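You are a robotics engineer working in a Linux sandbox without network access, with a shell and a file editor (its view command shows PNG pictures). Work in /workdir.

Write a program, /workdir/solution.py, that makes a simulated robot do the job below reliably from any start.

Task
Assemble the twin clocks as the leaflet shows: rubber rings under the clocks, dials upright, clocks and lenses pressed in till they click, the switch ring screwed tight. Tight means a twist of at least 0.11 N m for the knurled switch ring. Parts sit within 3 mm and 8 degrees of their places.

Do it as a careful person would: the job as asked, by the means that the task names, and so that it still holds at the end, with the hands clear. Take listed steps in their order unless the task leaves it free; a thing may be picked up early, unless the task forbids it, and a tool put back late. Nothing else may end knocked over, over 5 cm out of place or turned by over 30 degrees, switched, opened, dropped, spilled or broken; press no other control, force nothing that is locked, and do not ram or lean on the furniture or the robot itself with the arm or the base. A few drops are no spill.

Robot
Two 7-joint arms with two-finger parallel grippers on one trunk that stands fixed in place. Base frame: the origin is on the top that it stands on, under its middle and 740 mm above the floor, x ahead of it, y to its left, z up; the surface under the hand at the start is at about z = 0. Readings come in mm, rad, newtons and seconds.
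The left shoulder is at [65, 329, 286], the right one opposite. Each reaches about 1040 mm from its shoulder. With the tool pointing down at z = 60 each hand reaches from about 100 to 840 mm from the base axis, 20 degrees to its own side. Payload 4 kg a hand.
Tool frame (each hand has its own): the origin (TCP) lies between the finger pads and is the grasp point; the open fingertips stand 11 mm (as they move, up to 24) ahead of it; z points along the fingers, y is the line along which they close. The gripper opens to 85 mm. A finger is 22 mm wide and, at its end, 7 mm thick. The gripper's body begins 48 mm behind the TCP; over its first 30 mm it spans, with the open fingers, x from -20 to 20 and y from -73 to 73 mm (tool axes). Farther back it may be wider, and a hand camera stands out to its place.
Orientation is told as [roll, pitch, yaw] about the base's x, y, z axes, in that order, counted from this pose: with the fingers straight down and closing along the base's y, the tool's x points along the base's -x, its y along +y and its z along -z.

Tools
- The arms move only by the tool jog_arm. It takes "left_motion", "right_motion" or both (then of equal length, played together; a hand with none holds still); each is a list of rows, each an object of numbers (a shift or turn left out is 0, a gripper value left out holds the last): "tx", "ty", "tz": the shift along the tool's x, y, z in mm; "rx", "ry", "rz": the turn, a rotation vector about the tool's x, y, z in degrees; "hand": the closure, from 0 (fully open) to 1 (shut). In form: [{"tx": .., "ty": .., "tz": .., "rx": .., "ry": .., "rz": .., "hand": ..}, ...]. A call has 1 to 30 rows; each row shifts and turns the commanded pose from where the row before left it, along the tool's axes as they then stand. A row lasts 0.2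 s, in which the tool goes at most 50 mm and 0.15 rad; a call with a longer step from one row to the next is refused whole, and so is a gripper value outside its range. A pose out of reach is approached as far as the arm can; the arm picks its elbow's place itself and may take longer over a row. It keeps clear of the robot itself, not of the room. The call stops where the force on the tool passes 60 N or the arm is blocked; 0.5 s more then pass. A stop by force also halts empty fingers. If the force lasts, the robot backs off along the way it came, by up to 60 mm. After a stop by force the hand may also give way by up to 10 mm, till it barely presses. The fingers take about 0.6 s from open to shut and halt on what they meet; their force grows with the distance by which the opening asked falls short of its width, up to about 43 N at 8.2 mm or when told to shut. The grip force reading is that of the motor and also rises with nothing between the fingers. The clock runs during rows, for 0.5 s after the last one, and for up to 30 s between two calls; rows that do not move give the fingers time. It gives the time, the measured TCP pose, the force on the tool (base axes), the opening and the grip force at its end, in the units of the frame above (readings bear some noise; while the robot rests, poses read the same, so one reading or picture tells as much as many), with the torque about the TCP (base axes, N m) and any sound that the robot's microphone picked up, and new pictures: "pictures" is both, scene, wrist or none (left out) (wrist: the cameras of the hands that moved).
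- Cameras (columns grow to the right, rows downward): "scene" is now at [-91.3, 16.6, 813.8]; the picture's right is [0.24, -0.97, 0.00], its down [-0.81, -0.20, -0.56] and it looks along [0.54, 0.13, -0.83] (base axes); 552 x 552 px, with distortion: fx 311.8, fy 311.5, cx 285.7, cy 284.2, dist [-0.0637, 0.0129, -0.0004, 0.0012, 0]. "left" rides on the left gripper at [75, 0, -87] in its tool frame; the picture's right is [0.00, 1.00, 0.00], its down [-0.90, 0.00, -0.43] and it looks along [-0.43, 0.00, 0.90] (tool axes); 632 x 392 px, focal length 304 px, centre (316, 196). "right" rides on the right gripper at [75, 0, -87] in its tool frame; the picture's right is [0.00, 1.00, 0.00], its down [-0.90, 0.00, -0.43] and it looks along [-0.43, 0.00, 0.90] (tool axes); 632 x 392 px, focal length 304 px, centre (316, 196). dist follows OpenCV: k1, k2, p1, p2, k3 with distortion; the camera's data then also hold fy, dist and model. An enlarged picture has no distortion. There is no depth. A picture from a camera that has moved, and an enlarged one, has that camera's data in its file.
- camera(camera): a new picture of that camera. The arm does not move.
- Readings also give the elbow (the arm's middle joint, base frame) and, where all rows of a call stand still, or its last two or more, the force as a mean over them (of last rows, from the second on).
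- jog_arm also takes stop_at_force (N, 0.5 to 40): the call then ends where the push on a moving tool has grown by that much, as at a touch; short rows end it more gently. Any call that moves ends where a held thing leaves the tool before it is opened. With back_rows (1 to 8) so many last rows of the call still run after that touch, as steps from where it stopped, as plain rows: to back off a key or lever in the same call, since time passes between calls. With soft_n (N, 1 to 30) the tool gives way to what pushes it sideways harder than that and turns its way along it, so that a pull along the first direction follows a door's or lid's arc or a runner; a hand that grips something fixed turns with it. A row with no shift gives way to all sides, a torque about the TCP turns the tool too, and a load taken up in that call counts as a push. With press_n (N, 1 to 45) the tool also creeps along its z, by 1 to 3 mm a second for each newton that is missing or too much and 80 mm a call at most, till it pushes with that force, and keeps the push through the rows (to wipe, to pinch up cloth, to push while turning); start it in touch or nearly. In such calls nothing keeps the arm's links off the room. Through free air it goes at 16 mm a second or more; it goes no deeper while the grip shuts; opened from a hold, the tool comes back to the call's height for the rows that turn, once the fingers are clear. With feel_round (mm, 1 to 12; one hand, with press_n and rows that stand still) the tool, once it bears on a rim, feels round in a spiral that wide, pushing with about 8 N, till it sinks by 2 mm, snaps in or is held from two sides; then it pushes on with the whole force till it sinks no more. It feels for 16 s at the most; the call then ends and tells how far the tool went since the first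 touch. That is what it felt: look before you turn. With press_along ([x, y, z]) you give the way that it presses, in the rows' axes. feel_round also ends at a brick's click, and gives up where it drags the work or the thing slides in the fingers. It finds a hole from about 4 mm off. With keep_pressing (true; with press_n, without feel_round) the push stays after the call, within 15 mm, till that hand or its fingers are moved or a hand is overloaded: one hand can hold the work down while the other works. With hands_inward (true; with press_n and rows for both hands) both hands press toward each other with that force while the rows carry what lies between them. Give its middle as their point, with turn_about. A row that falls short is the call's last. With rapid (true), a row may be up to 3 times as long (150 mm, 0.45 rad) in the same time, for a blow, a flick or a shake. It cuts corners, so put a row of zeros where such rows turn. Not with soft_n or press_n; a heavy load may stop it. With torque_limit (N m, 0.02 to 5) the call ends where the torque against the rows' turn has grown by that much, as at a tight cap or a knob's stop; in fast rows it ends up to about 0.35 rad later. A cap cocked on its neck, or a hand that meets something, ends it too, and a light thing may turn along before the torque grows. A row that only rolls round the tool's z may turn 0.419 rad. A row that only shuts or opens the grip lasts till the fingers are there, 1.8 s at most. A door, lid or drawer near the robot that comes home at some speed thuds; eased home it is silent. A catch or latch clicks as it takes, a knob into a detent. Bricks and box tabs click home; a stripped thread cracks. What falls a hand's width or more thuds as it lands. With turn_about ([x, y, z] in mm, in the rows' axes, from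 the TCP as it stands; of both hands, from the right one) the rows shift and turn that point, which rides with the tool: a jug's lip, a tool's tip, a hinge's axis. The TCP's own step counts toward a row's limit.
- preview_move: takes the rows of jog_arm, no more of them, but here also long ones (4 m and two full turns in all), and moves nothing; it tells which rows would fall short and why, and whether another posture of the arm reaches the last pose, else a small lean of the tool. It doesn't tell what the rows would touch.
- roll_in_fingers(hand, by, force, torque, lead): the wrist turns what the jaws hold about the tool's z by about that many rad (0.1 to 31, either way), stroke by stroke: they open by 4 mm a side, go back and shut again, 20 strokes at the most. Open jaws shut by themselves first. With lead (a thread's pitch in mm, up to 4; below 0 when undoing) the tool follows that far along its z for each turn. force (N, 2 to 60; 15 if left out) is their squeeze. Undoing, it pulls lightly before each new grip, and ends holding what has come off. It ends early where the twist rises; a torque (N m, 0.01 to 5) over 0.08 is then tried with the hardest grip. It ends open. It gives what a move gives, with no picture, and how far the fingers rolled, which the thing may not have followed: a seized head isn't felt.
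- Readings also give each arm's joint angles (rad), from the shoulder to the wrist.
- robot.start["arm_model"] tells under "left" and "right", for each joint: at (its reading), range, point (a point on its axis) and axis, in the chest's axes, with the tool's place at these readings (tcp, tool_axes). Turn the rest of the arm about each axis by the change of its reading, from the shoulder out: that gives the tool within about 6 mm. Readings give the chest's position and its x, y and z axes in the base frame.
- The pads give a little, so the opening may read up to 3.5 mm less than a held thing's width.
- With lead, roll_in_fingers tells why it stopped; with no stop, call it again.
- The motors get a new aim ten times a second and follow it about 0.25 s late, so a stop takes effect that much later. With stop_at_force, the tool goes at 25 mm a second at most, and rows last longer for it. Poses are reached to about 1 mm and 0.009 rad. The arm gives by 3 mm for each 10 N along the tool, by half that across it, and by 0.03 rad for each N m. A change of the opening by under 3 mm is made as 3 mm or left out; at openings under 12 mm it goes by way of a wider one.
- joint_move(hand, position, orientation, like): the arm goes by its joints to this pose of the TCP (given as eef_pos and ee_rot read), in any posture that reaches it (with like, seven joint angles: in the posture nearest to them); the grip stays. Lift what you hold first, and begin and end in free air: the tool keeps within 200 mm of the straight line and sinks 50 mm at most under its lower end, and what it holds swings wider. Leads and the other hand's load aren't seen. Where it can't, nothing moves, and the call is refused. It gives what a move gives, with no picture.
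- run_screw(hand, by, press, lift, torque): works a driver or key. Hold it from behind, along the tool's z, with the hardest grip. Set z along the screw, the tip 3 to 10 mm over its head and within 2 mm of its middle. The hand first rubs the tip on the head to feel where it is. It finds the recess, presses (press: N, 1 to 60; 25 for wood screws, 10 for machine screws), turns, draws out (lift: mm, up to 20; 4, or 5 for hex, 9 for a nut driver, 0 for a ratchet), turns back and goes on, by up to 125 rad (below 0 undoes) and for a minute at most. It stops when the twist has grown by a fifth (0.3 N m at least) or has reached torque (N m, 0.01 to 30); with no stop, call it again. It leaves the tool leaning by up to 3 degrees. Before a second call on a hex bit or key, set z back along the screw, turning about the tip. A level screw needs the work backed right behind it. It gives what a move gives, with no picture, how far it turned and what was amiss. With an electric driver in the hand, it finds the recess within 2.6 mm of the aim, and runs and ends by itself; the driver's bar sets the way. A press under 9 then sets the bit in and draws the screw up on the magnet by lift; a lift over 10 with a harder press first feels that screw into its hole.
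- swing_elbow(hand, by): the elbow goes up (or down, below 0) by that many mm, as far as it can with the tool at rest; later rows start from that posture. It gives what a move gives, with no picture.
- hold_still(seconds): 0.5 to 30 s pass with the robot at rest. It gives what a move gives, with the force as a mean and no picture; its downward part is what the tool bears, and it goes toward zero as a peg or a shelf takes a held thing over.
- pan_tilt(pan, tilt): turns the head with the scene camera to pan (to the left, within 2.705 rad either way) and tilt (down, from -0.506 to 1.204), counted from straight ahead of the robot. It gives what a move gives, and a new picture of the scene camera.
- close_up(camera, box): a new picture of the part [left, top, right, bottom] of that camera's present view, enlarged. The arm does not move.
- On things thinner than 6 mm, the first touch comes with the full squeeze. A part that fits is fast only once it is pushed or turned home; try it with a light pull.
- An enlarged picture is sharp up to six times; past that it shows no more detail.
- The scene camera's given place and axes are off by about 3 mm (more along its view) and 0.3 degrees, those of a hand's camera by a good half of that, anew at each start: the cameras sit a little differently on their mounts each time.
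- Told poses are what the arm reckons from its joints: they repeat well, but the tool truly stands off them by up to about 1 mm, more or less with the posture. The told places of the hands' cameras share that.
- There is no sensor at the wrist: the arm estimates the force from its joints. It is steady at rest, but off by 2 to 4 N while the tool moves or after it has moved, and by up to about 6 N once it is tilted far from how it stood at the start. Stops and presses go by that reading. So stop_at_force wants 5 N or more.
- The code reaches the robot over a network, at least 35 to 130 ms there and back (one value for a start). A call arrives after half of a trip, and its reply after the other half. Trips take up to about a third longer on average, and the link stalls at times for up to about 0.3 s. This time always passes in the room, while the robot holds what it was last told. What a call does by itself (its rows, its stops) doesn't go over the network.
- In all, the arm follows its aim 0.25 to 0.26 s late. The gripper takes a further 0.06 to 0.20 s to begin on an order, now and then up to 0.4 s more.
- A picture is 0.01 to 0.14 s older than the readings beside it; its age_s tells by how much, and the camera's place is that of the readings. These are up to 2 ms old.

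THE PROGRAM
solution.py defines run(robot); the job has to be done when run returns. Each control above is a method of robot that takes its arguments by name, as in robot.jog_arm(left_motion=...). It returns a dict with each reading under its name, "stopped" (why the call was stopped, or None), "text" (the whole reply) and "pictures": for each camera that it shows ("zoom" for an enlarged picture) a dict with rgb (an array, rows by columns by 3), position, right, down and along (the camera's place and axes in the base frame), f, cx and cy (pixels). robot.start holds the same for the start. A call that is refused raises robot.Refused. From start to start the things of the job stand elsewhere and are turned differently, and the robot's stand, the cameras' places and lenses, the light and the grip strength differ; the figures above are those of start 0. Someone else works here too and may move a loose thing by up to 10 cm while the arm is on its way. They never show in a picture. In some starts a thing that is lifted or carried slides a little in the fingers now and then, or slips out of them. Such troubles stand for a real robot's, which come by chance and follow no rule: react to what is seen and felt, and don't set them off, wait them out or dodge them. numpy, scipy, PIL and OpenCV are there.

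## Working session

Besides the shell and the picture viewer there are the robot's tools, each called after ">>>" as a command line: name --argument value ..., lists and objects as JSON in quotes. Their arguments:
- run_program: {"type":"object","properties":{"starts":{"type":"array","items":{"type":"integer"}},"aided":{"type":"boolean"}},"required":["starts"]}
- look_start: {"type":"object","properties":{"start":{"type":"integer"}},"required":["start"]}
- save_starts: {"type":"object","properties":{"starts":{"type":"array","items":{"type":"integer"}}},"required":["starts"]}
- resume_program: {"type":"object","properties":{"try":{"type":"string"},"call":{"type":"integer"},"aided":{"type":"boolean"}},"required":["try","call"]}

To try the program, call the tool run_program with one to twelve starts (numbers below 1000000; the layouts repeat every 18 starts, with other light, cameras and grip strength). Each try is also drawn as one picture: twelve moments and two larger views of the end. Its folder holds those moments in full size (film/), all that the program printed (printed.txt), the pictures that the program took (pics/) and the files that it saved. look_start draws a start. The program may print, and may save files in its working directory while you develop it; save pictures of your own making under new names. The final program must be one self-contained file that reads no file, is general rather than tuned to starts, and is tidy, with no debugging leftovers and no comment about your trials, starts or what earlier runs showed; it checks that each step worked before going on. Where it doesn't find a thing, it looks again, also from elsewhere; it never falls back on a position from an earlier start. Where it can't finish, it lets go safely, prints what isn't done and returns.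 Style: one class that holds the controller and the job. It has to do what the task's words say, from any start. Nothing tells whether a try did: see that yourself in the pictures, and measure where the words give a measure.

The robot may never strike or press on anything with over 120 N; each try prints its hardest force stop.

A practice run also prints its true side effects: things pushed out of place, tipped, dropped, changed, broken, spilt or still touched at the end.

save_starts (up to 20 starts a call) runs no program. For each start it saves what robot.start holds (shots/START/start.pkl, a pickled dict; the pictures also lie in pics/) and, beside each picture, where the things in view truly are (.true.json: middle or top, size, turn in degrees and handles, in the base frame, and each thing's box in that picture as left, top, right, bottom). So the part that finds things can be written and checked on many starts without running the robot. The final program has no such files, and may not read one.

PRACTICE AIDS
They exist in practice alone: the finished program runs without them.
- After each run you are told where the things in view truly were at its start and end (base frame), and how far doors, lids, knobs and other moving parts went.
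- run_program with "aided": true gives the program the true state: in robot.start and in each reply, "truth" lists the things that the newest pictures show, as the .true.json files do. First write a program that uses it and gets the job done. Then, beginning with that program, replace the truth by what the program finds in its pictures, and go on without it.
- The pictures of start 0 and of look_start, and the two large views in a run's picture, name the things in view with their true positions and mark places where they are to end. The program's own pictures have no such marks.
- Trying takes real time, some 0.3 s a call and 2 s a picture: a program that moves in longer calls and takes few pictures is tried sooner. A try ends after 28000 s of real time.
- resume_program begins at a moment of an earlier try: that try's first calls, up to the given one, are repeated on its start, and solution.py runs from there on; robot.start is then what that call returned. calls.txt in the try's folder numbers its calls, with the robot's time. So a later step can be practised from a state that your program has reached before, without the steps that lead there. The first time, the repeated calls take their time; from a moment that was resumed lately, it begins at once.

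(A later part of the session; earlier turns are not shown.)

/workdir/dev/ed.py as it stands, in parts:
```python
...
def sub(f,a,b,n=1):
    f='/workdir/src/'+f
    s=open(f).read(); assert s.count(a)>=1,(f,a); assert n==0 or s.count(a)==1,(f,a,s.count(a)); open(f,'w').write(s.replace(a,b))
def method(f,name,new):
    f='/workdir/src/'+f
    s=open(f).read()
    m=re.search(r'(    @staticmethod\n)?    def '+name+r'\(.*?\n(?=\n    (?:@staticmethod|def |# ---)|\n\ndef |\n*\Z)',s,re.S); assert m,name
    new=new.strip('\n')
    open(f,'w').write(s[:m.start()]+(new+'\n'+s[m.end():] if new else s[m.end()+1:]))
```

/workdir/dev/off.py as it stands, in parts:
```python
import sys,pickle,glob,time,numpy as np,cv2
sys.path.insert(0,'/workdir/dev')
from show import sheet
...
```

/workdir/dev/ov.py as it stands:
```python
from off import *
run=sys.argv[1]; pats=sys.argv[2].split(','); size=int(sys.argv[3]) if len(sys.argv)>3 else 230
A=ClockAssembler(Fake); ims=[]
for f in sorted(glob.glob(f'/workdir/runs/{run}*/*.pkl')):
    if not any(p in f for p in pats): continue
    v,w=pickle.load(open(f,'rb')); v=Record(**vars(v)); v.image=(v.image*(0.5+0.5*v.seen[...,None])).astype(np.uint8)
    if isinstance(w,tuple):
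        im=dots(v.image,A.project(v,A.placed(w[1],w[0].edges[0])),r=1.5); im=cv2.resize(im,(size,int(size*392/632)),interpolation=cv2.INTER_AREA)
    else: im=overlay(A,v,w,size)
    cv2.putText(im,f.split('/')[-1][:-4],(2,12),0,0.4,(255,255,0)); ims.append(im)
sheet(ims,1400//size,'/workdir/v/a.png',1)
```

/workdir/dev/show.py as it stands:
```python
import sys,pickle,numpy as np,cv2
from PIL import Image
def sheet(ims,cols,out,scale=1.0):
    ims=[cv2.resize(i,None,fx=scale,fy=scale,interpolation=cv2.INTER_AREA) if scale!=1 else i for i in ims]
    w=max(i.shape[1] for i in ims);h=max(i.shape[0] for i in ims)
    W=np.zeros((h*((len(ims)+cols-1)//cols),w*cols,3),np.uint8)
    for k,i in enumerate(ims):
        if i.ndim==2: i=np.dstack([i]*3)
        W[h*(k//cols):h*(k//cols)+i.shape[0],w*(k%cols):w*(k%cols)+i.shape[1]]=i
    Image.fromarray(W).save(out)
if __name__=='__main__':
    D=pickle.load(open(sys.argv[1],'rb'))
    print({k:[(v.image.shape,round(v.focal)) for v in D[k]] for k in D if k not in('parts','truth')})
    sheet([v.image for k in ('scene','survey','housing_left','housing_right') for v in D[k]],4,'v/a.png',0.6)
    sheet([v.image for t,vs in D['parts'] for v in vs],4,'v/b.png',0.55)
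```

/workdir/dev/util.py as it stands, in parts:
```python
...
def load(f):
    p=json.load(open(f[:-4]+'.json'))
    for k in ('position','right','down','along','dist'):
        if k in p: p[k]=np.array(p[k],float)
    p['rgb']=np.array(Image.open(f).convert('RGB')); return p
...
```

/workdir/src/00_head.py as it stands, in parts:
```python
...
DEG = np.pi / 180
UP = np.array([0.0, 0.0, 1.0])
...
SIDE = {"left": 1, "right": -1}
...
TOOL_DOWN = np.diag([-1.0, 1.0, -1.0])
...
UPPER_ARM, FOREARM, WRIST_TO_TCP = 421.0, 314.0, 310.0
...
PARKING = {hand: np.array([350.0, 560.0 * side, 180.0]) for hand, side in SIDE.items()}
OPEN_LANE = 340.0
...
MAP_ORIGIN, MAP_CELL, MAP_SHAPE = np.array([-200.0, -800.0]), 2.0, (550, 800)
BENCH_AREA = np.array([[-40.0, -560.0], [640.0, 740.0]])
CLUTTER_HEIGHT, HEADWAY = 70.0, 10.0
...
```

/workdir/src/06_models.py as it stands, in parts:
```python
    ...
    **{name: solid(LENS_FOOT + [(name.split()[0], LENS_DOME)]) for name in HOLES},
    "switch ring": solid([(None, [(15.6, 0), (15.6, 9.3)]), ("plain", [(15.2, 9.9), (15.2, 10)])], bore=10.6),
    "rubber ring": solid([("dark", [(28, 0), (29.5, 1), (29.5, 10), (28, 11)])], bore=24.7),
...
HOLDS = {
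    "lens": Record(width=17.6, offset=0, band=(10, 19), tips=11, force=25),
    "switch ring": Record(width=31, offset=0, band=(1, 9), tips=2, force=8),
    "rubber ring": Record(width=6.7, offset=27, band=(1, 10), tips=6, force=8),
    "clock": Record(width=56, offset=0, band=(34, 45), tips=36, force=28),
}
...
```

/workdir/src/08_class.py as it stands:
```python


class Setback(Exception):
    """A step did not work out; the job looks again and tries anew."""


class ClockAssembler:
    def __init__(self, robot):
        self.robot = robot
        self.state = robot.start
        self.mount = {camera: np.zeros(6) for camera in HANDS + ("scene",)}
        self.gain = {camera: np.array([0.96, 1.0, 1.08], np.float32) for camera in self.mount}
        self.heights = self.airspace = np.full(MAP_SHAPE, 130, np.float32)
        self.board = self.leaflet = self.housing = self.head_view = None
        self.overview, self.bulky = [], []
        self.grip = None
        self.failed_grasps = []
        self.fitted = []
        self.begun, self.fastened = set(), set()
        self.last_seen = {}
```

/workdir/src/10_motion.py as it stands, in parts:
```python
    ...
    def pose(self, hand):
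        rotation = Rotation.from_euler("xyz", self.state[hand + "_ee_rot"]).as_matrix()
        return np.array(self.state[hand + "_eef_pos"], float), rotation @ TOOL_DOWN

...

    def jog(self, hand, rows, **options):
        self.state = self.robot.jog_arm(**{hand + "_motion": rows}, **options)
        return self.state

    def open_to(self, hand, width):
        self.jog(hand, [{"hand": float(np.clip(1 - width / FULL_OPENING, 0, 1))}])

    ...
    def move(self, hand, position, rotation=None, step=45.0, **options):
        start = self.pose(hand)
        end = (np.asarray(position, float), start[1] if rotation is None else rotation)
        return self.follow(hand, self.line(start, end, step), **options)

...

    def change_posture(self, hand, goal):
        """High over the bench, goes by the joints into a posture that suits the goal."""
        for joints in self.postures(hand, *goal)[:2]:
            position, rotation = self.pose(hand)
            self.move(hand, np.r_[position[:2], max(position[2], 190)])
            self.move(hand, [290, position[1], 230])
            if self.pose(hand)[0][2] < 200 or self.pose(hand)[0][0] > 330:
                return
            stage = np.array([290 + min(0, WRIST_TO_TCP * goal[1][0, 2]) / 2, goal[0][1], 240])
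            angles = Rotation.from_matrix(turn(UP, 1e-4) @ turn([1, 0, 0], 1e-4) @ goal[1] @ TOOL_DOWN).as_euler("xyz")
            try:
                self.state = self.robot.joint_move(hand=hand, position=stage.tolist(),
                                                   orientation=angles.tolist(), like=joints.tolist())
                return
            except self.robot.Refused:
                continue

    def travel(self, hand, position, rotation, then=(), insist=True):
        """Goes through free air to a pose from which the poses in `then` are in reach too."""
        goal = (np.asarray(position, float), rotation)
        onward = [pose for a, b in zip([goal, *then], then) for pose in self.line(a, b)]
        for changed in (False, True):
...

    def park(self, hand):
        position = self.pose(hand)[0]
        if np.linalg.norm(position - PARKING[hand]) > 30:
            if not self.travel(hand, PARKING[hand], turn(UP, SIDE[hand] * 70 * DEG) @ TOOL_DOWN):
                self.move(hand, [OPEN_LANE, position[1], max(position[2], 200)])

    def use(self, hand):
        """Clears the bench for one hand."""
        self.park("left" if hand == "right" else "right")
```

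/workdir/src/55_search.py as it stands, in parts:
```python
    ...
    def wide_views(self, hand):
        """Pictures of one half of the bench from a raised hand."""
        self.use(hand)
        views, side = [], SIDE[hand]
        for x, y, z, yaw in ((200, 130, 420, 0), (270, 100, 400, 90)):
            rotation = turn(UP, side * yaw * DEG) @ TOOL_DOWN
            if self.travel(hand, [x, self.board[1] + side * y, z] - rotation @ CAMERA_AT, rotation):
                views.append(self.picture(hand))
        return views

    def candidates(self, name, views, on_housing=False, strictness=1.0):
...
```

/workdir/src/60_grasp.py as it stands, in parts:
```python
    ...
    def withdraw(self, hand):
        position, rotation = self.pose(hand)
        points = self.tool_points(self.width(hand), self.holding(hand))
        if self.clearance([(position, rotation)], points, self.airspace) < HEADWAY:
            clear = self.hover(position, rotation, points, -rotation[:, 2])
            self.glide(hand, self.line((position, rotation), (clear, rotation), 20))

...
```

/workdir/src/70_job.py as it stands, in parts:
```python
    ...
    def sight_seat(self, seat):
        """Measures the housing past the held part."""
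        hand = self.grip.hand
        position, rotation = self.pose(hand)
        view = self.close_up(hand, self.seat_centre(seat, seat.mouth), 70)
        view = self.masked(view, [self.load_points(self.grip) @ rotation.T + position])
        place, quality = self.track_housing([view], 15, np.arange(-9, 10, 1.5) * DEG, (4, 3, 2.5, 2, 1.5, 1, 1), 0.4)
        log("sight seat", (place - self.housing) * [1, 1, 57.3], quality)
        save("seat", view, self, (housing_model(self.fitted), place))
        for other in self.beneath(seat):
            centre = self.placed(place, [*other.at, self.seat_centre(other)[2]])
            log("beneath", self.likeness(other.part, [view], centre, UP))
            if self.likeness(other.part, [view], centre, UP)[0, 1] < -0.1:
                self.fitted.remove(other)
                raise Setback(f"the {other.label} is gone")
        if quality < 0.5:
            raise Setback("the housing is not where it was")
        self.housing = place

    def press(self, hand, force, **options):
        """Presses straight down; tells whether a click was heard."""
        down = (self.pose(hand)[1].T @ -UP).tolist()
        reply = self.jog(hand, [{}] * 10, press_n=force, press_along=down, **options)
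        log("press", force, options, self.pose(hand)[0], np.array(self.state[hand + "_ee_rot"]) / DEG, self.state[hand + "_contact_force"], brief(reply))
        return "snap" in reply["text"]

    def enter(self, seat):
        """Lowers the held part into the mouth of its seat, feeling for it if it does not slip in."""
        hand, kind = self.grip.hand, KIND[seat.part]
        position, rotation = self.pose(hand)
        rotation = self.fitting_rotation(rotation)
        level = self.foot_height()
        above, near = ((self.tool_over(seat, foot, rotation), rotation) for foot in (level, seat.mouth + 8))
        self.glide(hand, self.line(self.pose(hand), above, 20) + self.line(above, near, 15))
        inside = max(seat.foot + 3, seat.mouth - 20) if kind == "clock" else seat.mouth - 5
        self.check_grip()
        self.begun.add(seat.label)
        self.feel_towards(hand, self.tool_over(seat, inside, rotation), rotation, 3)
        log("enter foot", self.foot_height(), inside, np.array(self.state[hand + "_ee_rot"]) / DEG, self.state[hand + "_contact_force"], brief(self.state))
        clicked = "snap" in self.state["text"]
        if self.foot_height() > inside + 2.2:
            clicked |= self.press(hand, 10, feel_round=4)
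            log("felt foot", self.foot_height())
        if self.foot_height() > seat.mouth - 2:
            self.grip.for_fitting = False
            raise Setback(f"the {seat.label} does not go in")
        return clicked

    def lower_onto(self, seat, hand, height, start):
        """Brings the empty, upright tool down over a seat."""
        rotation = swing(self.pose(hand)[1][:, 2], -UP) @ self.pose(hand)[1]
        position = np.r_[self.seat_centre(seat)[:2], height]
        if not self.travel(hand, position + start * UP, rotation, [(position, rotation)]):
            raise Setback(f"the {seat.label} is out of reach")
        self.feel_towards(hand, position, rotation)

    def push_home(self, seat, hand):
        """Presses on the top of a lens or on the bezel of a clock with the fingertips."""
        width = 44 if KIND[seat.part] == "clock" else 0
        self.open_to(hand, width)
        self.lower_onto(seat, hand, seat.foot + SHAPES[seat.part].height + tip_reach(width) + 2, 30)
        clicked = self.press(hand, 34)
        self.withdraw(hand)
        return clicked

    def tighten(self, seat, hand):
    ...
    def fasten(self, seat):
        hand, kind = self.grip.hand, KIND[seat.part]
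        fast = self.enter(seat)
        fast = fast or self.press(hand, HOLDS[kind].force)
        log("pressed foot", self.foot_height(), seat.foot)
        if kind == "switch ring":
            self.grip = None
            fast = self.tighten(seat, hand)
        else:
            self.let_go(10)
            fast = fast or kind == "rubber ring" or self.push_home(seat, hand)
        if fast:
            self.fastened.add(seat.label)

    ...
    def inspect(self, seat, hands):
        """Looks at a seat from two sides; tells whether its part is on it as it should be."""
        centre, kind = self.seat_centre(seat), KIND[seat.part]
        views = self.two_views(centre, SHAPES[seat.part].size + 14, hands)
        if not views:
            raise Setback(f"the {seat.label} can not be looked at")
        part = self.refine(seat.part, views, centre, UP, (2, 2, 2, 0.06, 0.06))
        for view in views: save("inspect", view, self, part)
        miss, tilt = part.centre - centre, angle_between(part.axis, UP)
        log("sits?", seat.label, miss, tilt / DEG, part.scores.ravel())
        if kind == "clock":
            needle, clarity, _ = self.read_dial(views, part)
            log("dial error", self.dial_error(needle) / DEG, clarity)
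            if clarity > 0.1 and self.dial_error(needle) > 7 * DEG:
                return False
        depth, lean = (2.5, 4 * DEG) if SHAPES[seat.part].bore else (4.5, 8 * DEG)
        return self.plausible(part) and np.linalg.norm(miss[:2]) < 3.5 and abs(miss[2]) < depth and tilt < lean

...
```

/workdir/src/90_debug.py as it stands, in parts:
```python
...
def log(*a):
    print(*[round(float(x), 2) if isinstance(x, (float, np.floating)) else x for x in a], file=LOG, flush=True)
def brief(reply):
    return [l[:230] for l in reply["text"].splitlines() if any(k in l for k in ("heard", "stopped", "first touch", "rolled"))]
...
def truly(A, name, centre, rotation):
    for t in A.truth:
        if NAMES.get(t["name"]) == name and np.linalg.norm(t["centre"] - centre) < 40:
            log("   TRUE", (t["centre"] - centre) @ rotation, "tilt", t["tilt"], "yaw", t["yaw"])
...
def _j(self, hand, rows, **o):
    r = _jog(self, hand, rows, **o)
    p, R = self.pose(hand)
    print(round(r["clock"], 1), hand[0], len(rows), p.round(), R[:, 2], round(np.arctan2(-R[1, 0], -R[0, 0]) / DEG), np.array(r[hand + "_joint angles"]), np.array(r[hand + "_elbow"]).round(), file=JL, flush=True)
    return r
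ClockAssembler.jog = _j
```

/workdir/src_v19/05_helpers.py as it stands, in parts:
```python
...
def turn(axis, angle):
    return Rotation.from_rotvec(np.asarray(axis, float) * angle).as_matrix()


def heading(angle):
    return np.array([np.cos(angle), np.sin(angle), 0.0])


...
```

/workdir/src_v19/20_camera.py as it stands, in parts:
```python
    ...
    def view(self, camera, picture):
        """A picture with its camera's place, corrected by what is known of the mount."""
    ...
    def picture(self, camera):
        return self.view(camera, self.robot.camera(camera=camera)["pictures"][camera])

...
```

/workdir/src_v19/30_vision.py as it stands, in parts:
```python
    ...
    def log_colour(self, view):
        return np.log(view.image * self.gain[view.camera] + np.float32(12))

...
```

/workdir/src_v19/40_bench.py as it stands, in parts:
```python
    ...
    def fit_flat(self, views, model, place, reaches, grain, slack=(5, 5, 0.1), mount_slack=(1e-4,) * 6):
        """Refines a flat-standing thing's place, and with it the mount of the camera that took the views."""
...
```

```bash
cd /workdir && cut -c1-200 runs/022_start5/log.txt | sed -n '/left the tool/,/^----- black/p' | grep -v objection | head -40; echo; cut -c1-200 runs/022_start10/log.txt | sed -n '/^----- blue/,/^----- switch/p' | head -30; echo; cut -c1-250 runs/022_start1/log.txt | grep -B3 -A1 -m6 objection | head -30;  cut -c1-200 runs/022_start9/log.txt | sed -n '/^----- white/,$p' | awk '/objection/{n++; if(n<=2||n%12==0)print; next}{n=0; print}' | head -30
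```

```text
Setback: the right arm was stopped on its way: stopped in row 10 (right hand): the held thing left the tool; the commanded pose is now the measured one 
recover width 0.0 [364.6 -56.7 158.7] []
----- rubber ring under the white clock 368.8
track [ 1.38 -1.42  0.  ] 0.75 [ 1.38 -1.43  0.  ] 0.74
survey [ 1.38 -1.42  0.  ] 0.75
examine rubber ring [369.46 -34.   115.  ] -> [388.39 -16.25 122.57] [0.73 0.33 0.6 ] [ 0.26 -0.3   0.19 -0.39]
examine rubber ring [388.89 -45.01  23.5 ] -> [406.87 -49.62  48.25] [0.75 0.25 0.62] [-0.   -0.31  0.36  0.13]
examine rubber ring [ 359.69 -196.44   33.  ] -> [ 343.28 -188.58   51.48] [0.76 0.25 0.6 ] [0.18 0.09 0.41 0.01]
track [ 1.39 -1.44  0.  ] 0.71 [ 1.38 -1.45  0.  ] 0.71
survey [ 1.39 -1.44  0.  ] 0.71
examine rubber ring [ 354.45 -217.23   33.  ] -> [ 356.89 -199.3    38.26] [-0.76  0.31  0.57] [ 0.13 -0.32  0.19  0.07]
examine rubber ring [599.96 410.09  15.  ] -> [579.82 390.14  23.5 ] [-0.  0.  1.] [ 0.   -0.39 -0.   -0.42]
examine rubber ring [256.25 738.21  15.  ] -> [274.59 739.55  34.87] [ 0.01  1.   -0.03] [-0.06 -0.24  0.6   0.57]
examine rubber ring [223.12 738.    15.  ] -> [230.23 737.44  25.88] [-0.04  1.   -0.05] [ 0.72  0.55  0.12 -0.55]
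examine rubber ring [431.19 -34.54  33.  ] -> [439.91 -34.84  21.42] [ 0.51 -0.    0.86] [0.82 0.55 0.82 0.55 0.8  0.56]
options 8 ['r0.7', 'r0.9', 'r1.3', 'l1.4']
grasp right [ 0.   27.   24.72] [ 0.  0. -1.] tool z [-0.51  0.   -0.86] x [-0.22  0.97  0.13] 23.7 0.73
confirm [ 0.01 -0.05  0.04] [0.81 0.56] 0.08
closed 7.2 31.4 [1.4, 0.8, -1.5]
width 7.2
sight seat [ 1.97 -1.01  0.17] 0.83
width 7.2
in hand [-0.12 -0.35  0.49] [0.52 0.34] lower [-0.1  -0.15  0.8 ] 0.84
   askew [-2.02  0.85  3.5 ] 7.46 0.8
   TRUE [ 0.82 -1.65 -0.75] tilt 179 yaw -147.0
width 7.2
enter foot 96.71 95.0 [ -0.29  -0.11 -75.11] [-0.2, -0.7, 2.6] []
press 8 {} [345.3  -5.6 124.8] [ -0.4   -0.17 -75.11] [-0.8, -2.3, 7.7] []
pressed foot 94.66 94.5
sits? rubber ring under the white clock [0.15 0.73 2.47] 2.88 [0.89 0.55 0.89 0.35]
----- black clock 486.9

----- blue lens 118.2
survey [ 0.15  0.01 -0.  ] 0.92
examine blue lens [140.61 238.94  15.  ] -> [137.24 238.26  12.  ] [ 0. -0.  1.] [0.73 0.48 0.82 0.45]
options 16 ['r0.0', 'r0.0', 'r0.1', 'r0.1']
grasp right [ 0.    0.   23.36] [ 0.  0. -1.] tool z [-0.  0. -1.] x [ 0.87  0.49 -0.  ] 34.6 0.03
confirm [ 0.74 -0.18 -0.  ] [0.78 0.46] 0.03
down [ 0.32 -0.78 58.54] [2.1, 0.2, -1.4]
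Setback: the fingers met something on their way to the blue lens 
----- blue lens 140.9
survey [ 0.14  0.01 -0.  ] 0.92
examine blue lens [140.6  238.94  15.  ] -> [137.21 238.38  12.  ] [0. 0. 1.] [0.78 0.5  0.79 0.45]
options 16 ['r0.1', 'r0.1', 'r0.7', 'r0.7']
grasp right [ 0.    0.   23.36] [ 0.  0. -1.] tool z [-0. -0. -1.] x [ 1.    0.03 -0.  ] 34.6 0.05
confirm [ 0.3  -0.69 -0.  ] [0.75 0.48] 0.02
closed 18.0 29.8 [1.5, -0.3, -0.2]
width 18.0
sight seat [-0.15 -0.16  0.18] 0.91
width 18.0
in hand [-0.05 -0.45 -0.75] [0.48 0.42] lower [-0.01  0.02  1.97] 0.52
   TRUE [ 0.54  0.1  -0.1 ] tilt 1 yaw 73.0
width 18.0
enter foot 72.45 72.3 [   0.17    0.11 -178.08] [1.7, -0.3, -0.1] []
press 25 {} [252.1 -35.1 102.5] [   0.11    0.23 -178.02] [-3.9, -7.2, 27.3] ['heard: snap']
pressed foot 67.55 67.0
sits? blue lens [ 0.16 -0.11  0.17] 0.4 [0.77 0.5  0.64 0.49]
----- switch ring 184.5

survey [-0.26  0.07 -0.  ] 0.9
examine blue lens [177.77 287.98  15.  ] -> [174.89 285.41  12.  ] [ 0. -0.  1.] [0.6  0.38 0.86 0.49]
options 17 ['r0.1', 'r0.1', 'r0.2', 'r0.2']
   objection right [175. 285.  35.] [ 0.  0. -1.] [-0.14  0.99  0.  ] right hand would fall short: row 15, 16, 17, 18, 19, 20 (row 15: the arm would meet the other arm; short by 33.0 mm and 0.0 rad; another posture of the arm reaches the last pose)
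   objection right [175. 285.  35.] [ 0.  0. -1.] [-0.14  0.99  0.  ] right hand would fall short: row 14, 15, 16, 17, 18, 19, 20, 21, 22, 23, 24, 25, 26, 27, 28, 29, 30 (row 14: joint 7 at its end (1 is at the shoulder); short by 3.0 mm and 0.07 rad
grasp right [ 0.    0.   23.36] [ 0.  0. -1.] tool z [ 0.  0. -1.] x [-0.14  0.99  0.  ] 34.6 0.12
confirm [-0.1  -0.41 -0.  ] [0.77 0.46] 0.05
closed 18.0 32.5 [0.3, -0.1, -0.3]
width 18.0
   objection right [302.  13. 102.] [-0.  0. -1.] [-0.14  0.99  0.  ] right hand would fall short: row 1 (row 1: the arm would meet the other arm; short by 22.0 mm and 0.0 rad; another posture of the arm reaches the last pose)
   objection right [302.  13. 102.] [-0.  0. -1.] [-0.14  0.99  0.  ] right hand would fall short: row 1, 21, 22, 23, 24, 25, 26, 27, 28, 29, 30 (row 1: the arm would meet the other arm; short by 22.0 mm and 0.0 rad; another posture of the arm reache
   objection right [302.  13. 102.] [-0.  0. -1.] [-0.14  0.99  0.  ] right hand would fall short: row 1, 2 (row 1: the arm would meet the other arm; short by 26.0 mm and 0.0 rad; another posture of the arm reaches the last pose)
   objection right [302.  13. 102.] [-0.  0. -1.] [-0.14  0.99  0.  ] right hand would fall short: row 1, 23, 24, 25, 26, 27, 28, 29, 30 (row 1: the arm would meet the other arm; short by 26.0 mm and 0.0 rad; another posture of the arm reaches the la
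   objection right [303.  13. 102.] [-0.  0. -1.] [-0.62  0.78  0.  ] right hand would fall short: row 1 (row 1: the arm would meet the other arm; short by 22.0 mm and 0.0 rad; another posture of the arm reaches the last pose)
----- white clock 613.1
track [ 0.44  0.15 -0.  ] 0.55 [ 0.45  0.14 -0.  ] 0.54
survey [ 0.44  0.15 -0.  ] 0.55
examine white clock [396.14  10.05  35.  ] -> [408.67  10.59  31.11] [0.88 0.   0.48] [0.52 0.44 0.55 0.48 0.54 0.48]
options 0 []
options 30 ['r1.0', 'l1.2', 'r1.3', 'l1.7']
grasp right [11.87  0.   19.56] [-0.77  0.   -0.64] tool z [-0.2  -0.   -0.98] x [-0.98 -0.01  0.2 ] 73 0.98
confirm [-0.07  0.07  0.01] [0.51 0.48] 0.08
closed 56.1 41.5 [1.8, 0.6, -0.1]
width 56.1
width 56.1
in hand [-0.52 -0.    0.94] [0.6  0.47] lower [-0.64 -0.01  1.37] 1.1
   askew [-1.05 -0.05  1.85] 0.44 1.1
   TRUE [-0.51  0.24  0.73] tilt 61 yaw -180.0
set down at [284.51 -50.77  18.  ] tool z [ 0.65 -0.38 -0.66] axis [-0.  0.  1.]
width 56.1
landed [-0.09  0.04  0.25]
----- white clock 657.3
track [ 0.44  0.16 -0.  ] 0.55 [ 0.45  0.17 -0.  ] 0.56
survey [ 0.44  0.16 -0.  ] 0.55
examine white clock [293.44 -50.46  53.  ] -> [283.5  -50.78  42.  ] [-0.  0.  1.] [0.64 0.5  0.62 0.42]
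dial 14.56 0.98 white clock
options 30 ['r0.0', 'r0.0', 'r0.0', 'r0.0']
grasp right [ 0.    0.   31.59] [ 0.  0. -1.] tool z [ 0. -0. -1.] x [0.85 0.52 0.  ] 73 0.01
confirm [ 0.19 -0.16  0.  ] [0.55 0.48] 0.09
closed 55.7 41.9 [1.4, 2.1, -2.0]
width 55.7
track [0.94 0.48 0.01] 0.54 [ 3.54  2.65 -0.05] 0.57
sight seat [0.94 0.48 0.29] 0.54
beneath [[0.82 0.16]]
```

```bash
cd /workdir && awk '$1>117 && $1<141' runs/022_start10/joints.txt | cut -c1-150; echo; awk '$1>128 && $1<172' runs/022_start1/joints.txt | cut -c1-150; grep -h "^sight seat" runs/02[12]*/log.txt | awk '{print $NF}' | sort -n | head -20 | tr '\n' ' '; ls runs/022_start9/*seat*; python dev/ov.py 022 start9/036_seat,start9/037_seat,start9/038_seat,start9/039_seat,start9/040_seat,start1/017_seat 690
```

```text
118.2 r 3 [374. -13. 159.] [-0. -0. -1.] -68 [ 0.22  0.67 -0.9   1.71  0.59  1.06  0.63] [ 311. -281.  620.]
122.3 r 13 [ 348. -560.  182.] [ 0.   -0.01 -1.  ] -70 [-1.47  0.55 -1.14  1.93  0.59  1.04  1.98] [  74. -546.  647.]
129.6 r 18 [110. 170. 123.] [-0.  0. -1.] -70 [ 1.03  0.78 -0.76  1.56  0.6   1.04 -0.04] [218. -82. 587.]
131.7 r 3 [218. 200. 118.] [-0.  0. -1.] -70 [ 0.9   0.88 -0.74  1.36  0.61  1.13  0.2 ] [265. -83. 558.]
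134.2 r 1 [218. 200. 117.] [-0.  0. -1.] -70 [ 0.9   0.88 -0.74  1.36  0.61  1.13  0.2 ] [265. -83. 558.]
137.0 r 11 [138. 237. 105.] [-0.  0. -1.] -149 [ 1.23  0.85 -0.39  1.3   0.33  1.06 -1.12] [170. -36. 566.]
137.9 r 1 [138. 237. 106.] [-0.  0. -1.] -149 [ 1.23  0.85 -0.39  1.3   0.33  1.06 -1.12] [171. -37. 567.]
139.0 r 2 [138. 237.  94.] [-0.  0. -1.] -149 [ 1.23  0.86 -0.38  1.31  0.33  1.04 -1.12] [171. -32. 562.]
139.8 r 1 [138. 237.  94.] [-0.  0. -1.] -149 [ 1.23  0.86 -0.38  1.31  0.33  1.04 -1.12] [171. -32. 562.]
140.9 r 3 [138. 237. 128.] [-0.  0. -1.] -149 [ 1.23  0.82 -0.39  1.27  0.31  1.11 -1.11] [168. -44. 575.]

135.0 r 19 [256. 248. 118.] [ 0.  0. -1.] -70 [ 0.95  0.98 -0.69  1.1   0.59  1.25  0.33] [267. -51. 524.]
137.2 r 6 [192. 225. 119.] [-0.    0.01 -1.  ] -25 [ 0.93  0.95 -0.85  1.29  0.71  1.21  0.89] [268. -62. 535.]
139.8 r 1 [192. 225. 119.] [-0.  0. -1.] -25 [ 0.93  0.95 -0.85  1.29  0.71  1.21  0.89] [268. -62. 535.]
144.1 r 16 [175. 285. 105.] [ 0.   -0.01 -1.  ] -82 [ 1.13  1.02 -0.65  1.02  0.57  1.27  0.01] [219. -10. 508.]
145.8 r 1 [175. 284. 105.] [-0.  0. -1.] -82 [ 1.12  1.02 -0.65  1.04  0.57  1.25  0.01] [221. -12. 510.]
149.2 r 2 [175. 284.  35.] [-0.  0. -1.] -82 [ 1.12  1.1  -0.63  1.09  0.62  1.12 -0.03] [229.   4. 478.]
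150.2 r 1 [175. 284.  35.] [-0.  0. -1.] -82 [ 1.12  1.11 -0.63  1.09  0.62  1.12 -0.03] [229.   4. 478.]
151.3 r 2 [175. 285.  47.] [ 0.01  0.   -1.  ] -82 [ 1.13  1.09 -0.63  1.09  0.62  1.14 -0.03] [226.   2. 484.]
152.7 r 4 [175. 285. 108.] [ 0. -0. -1.] -82 [ 1.13  1.02 -0.65  1.02  0.57  1.27  0.02] [219. -11. 509.]
158.9 r 2 [175. 285. 108.] [ 0. -0. -1.] -82 [ 1.13  1.02 -0.65  1.02  0.57  1.27  0.02] [219. -11. 509.]
160.4 r 4 [290. 284. 230.] [ 0. -0. -1.] -82 [ 1.06  1.01 -0.65  0.57  0.54  1.65  0.32] [240. -24. 512.]
165.7 r 3 [310. -36. 156.] [-0.01  0.   -1.  ] -82 [ 0.86  0.37  0.    1.94 -0.01  0.83  0.86] [ 164. -217.  678.]
167.9 r 6 [303.  13. 119.] [-0.01  0.   -1.  ] -82 [ 0.96  0.5   0.01  1.87 -0.02  0.77  0.78] [ 181. -167.  655.]
169.5 r 5 [304.  13. 107.] [ 0.  0. -1.] -82 [ 0.96  0.52  0.02  1.89 -0.01  0.72  0.77] [ 184. -161.  651.]
0.54 0.55 0.6 0.61 0.65 0.65 0.66 0.67 0.67 0.71 0.72 0.72 0.72 0.73 0.73 0.74 0.75 0.76 0.77 0.77 runs/022_start9/002_seat.pkl
runs/022_start9/006_seat.pkl
runs/022_start9/012_seat.pkl
runs/022_start9/017_seat.pkl
runs/022_start9/022_seat.pkl
runs/022_start9/027_seat.pkl
runs/022_start9/032_seat.pkl
runs/022_start9/039_seat.pkl
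```

View /workdir/v/a.png

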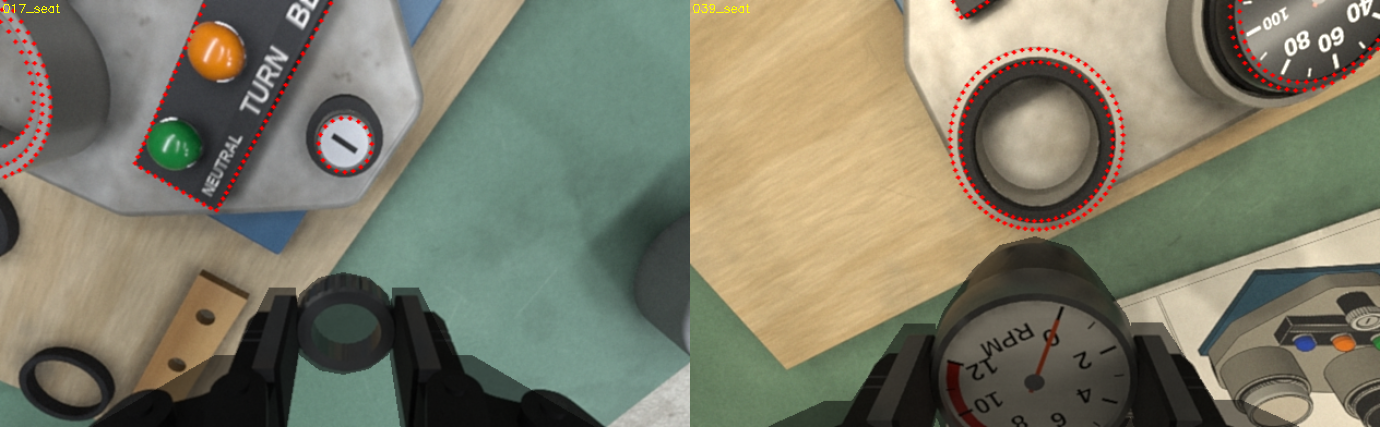

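```bash
cd /workdir && cat > dev/t3.py <<'E'
from off import *
rng=np.random.default_rng(0)
res=[]
for f in sorted(glob.glob('/workdir/runs/022_start[918]/*seat.pkl')):
    v,(m,place)=pickle.load(open(f,'rb'))
    A=ClockAssembler(Fake)
    A.mount[v.camera]=np.r_[(v.position-v.told[0])@v.told[1], cv2.Rodrigues(v.told[1].T@v.axes)[0].ravel()]
    out=[]
    for k in range(7):
        d=np.r_[heading(rng.uniform(0,6.28))[:2]*rng.uniform(8,90),rng.normal()*0.1]*(k>0)
        p,q=A.fit_flat([v],m,place+d,(4,3,2.5,2,1.5,1,1),0.4,slack=(3,3,0.02))
        out.append('%.2f(%.0f,%.0f)'%(q,np.linalg.norm((p-place-d)[:2]),np.linalg.norm((p-place)[:2])))
    print(f[-24:],*out)
E
cd dev && python t3.py
```

```text
/022_start1/002_seat.pkl 0.95(0,0) 0.19(2,76) 0.11(1,67) 0.16(3,78) 0.18(1,10) 0.19(1,80) 0.16(1,43)
/022_start1/007_seat.pkl 0.95(0,0) 0.13(0,39) 0.17(2,65) 0.13(0,40) 0.11(0,51) 0.13(1,80) 0.16(1,54)
/022_start1/012_seat.pkl 0.95(0,0) 0.19(1,28) 0.10(1,76) 0.06(0,80) 0.19(1,19) 0.13(1,28) 0.18(0,24)
/022_start1/017_seat.pkl 0.68(0,0) 0.06(0,85) 0.26(2,61) 0.08(1,86) 0.03(0,86) 0.45(1,48) 0.16(1,42)
/022_start1/022_seat.pkl 0.88(0,0) 0.13(1,85) 0.18(1,78) 0.20(1,19) 0.20(1,76) 0.11(0,74) 0.12(1,51)
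/022_start1/027_seat.pkl 0.71(0,0) 0.13(0,10) 0.21(1,69) 0.25(1,14) 0.15(2,37) 0.17(1,55) 0.19(1,82)
/022_start1/032_seat.pkl 0.75(0,0) 0.21(1,75) 0.10(1,41) 0.25(1,87) 0.14(1,57) 0.13(1,42) 0.18(0,76)
/022_start1/037_seat.pkl 0.69(0,0) 0.14(1,61) 0.07(1,86) 0.23(1,12) 0.10(0,48) 0.10(1,32) 0.11(0,80)
/022_start8/002_seat.pkl 0.93(0,0) 0.14(0,80) 0.22(3,85) 0.19(1,79) 0.17(1,62) 0.15(1,40) 0.15(0,55)
/022_start8/007_seat.pkl 0.88(0,0) 0.15(1,56) 0.14(1,88) 0.12(1,24) 0.18(1,57) 0.31(3,12) 0.25(2,11)
/022_start8/012_seat.pkl 0.94(0,0) 0.17(0,83) 0.21(0,19) 0.08(0,79) 0.18(1,22) 0.16(1,66) 0.13(1,72)
/022_start8/017_seat.pkl 0.86(0,0) 0.14(1,90) 0.11(0,74) 0.19(0,57) 0.58(1,13) 0.14(0,35) 0.15(1,48)
/022_start8/023_seat.pkl 0.90(0,0) 0.19(1,74) 0.19(0,27) 0.21(1,53) 0.22(2,6) 0.18(1,20) 0.15(1,89)
/022_start8/031_seat.pkl 0.80(0,0) 0.07(1,71) 0.05(1,80) 0.14(2,69) 0.12(2,42) 0.08(1,43) 0.23(2,16)
/022_start8/036_seat.pkl 0.75(0,0) 0.24(1,11) 0.22(1,75) 0.17(0,90) 0.17(2,39) 0.18(1,56) 0.16(0,31)
/022_start8/041_seat.pkl 0.54(0,0) 0.22(1,14) 0.13(0,23) 0.13(1,34) 0.14(0,50) 0.08(3,82) 0.22(1,27)
/022_start9/002_seat.pkl 0.94(0,0) 0.18(2,60) 0.22(2,54) 0.03(1,84) 0.17(1,64) 0.03(1,81) 0.13(1,76)
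/022_start9/006_seat.pkl 0.96(0,0) 0.17(1,56) 0.16(1,18) 0.18(1,27) 0.08(2,68) 0.15(1,52) 0.17(1,25)
/022_start9/012_seat.pkl 0.92(0,0) 0.08(1,47) 0.12(1,76) 0.13(1,83) 0.09(0,69) 0.11(2,40) 0.21(1,16)
/022_start9/017_seat.pkl 0.92(0,0) 0.20(1,22) 0.00(0,67) 0.11(1,88) 0.00(0,81) 0.17(2,50) 0.35(1,21)
/022_start9/022_seat.pkl 0.89(0,0) 0.16(1,60) 0.15(2,63) 0.16(1,50) 0.22(3,24) 0.14(1,23) 0.15(1,52)
/022_start9/027_seat.pkl 0.81(0,0) 0.08(1,67) 0.11(0,38) 0.14(2,85) 0.07(1,80) 0.18(1,24) 0.17(1,58)
/022_start9/032_seat.pkl 0.77(0,0) 0.25(1,14) 0.30(1,14) 0.11(2,42) 0.14(2,39) 0.17(2,36) 0.19(1,54)
/022_start9/039_seat.pkl 0.54(0,0) 0.24(3,50) 0.12(0,40) 0.09(1,42) 0.15(2,78) 0.31(2,7) 0.12(0,87)
```

```bash
cd /workdir && python - <<'E'
import sys; sys.path.insert(0,'/workdir/dev')
from ed import *
sub('30_vision.py','''        return np.log(view.image * self.gain[view.camera] + np.float32(12))''',
'''        """Balanced colours on a log scale; glare that fills all three channels stays white."""
        gain = self.gain[view.camera]
        return np.log(np.minimum(view.image * gain, 250 * gain.min()) + np.float32(12))''')
sub('06_models.py','''("plain", [(15.2, 9.9), (15.2, 10)])''','''("metal", [(15.2, 9.9), (15.2, 10)])''')
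sub('70_job.py','if quality < 0.5:','if quality < 0.4:')
sub('00_head.py','[[-40.0, -560.0], [640.0, 740.0]]','[[-40.0, -500.0], [640.0, 660.0]]')
sub('55_search.py','''                views.append(self.picture(hand))
''','''                views.append(self.picture(hand))
        self.park(hand)
''')
method('10_motion.py','park','''
    def park(self, hand):
        """Takes a hand out to its side, unfolding a shoulder that has gone over the top."""
        goal = (PARKING[hand], turn(UP, SIDE[hand] * 70 * DEG) @ TOOL_DOWN)
        if np.linalg.norm(self.pose(hand)[0] - goal[0]) > 30:
            if max(self.state[hand + "_joint angles"][:2]) < 0:
                self.change_posture(hand, goal)
                log("unfold", hand, self.state[hand + "_joint angles"])
            if not self.travel(hand, *goal):
                position = self.pose(hand)[0]
                self.move(hand, [OPEN_LANE, position[1], max(position[2], 200)])
''')
method('10_motion.py','change_posture','''
    def change_posture(self, hand, goal):
        """High over the bench, goes by the joints into a posture that suits the goal."""
        postures = self.postures(hand, *goal)[:2]
        position = self.pose(hand)[0]
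        if not postures:
            return
        self.move(hand, np.r_[position[:2], max(position[2], 190)])
        self.move(hand, [290, position[1], 230])
        if self.pose(hand)[0][2] < 200 or self.pose(hand)[0][0] > 330:
            return
        stage = [290 + min(0, WRIST_TO_TCP * goal[1][0, 2]) / 2, goal[0][1], 240]
        angles = Rotation.from_matrix(turn(UP, 1e-4) @ turn([1, 0, 0], 1e-4) @ goal[1] @ TOOL_DOWN).as_euler("xyz")
        for joints in postures:
            try:
                self.state = self.robot.joint_move(hand=hand, position=list(map(float, stage)),
                                                   orientation=angles.tolist(), like=joints.tolist())
                return
            except self.robot.Refused as refusal:
                log("joint move refused", str(refusal)[:200])
''')
sub('10_motion.py','''**options)
        return self.state
''','''**options)
        self.clicked |= "snap" in self.state["text"]
        return self.state
''')
sub('08_class.py','''        self.grip = None
''','''        self.grip = None
        self.clicked = False
''')
method('70_job.py','press','''
    def press(self, hand, force, **options):
        """Presses straight down."""
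        down = (self.pose(hand)[1].T @ -UP).tolist()
        reply = self.jog(hand, [{}] * 10, press_n=force, press_along=down, **options)
        log("press", force, options, self.pose(hand)[0], np.array(self.state[hand + "_ee_rot"]) / DEG, self.state[hand + "_contact_force"], brief(reply))
''')
sub('70_job.py','''        clicked = "snap" in self.state["text"]
''','')
sub('70_job.py','clicked |= self.press(hand, 10, feel_round=4)','self.press(hand, 10, feel_round=4)')
sub('70_job.py','''            raise Setback(f"the {seat.label} does not go in")
        return clicked
''','''            raise Setback(f"the {seat.label} does not go in")
''')
sub('70_job.py','''        self.begun.add(seat.label)
''','''        self.begun.add(seat.label)
        self.clicked = False
''')
sub('70_job.py','''with the fingertips."""''','''with the fingertips; tells whether it clicked."""''')
sub('70_job.py','''        clicked = self.press(hand, 34)
        self.withdraw(hand)
        return clicked
''','''        self.press(hand, 34)
        self.withdraw(hand)
        return self.clicked
''')
sub('70_job.py','''        self.open_to(hand, width)
        self.lower_onto(''','''        self.clicked = False
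        self.open_to(hand, width)
        self.lower_onto(''')
sub('70_job.py','''        fast = self.enter(seat)
        fast = fast or self.press(hand, HOLDS[kind].force)
''','''        self.enter(seat)
        if not self.clicked:
            self.press(hand, HOLDS[kind].force)
''')
sub('70_job.py','fast = fast or kind == "rubber ring" or self.push_home(seat, hand)','fast = self.clicked or kind == "rubber ring" or self.push_home(seat, hand)')
sub('70_job.py','''        miss, tilt = part.centre - centre''','''        truly(self, seat.part, centre, np.eye(3))
        miss, tilt = part.centre - centre''')
sub('90_debug.py','''    p, R = self.pose(hand)
''','''    p, R = self.pose(hand)
    if "heard" in r["text"]: log("      HEARD", hand, len(rows), o, p, brief(r))
''')
E
sh build.sh
```

```text
(no output)
```

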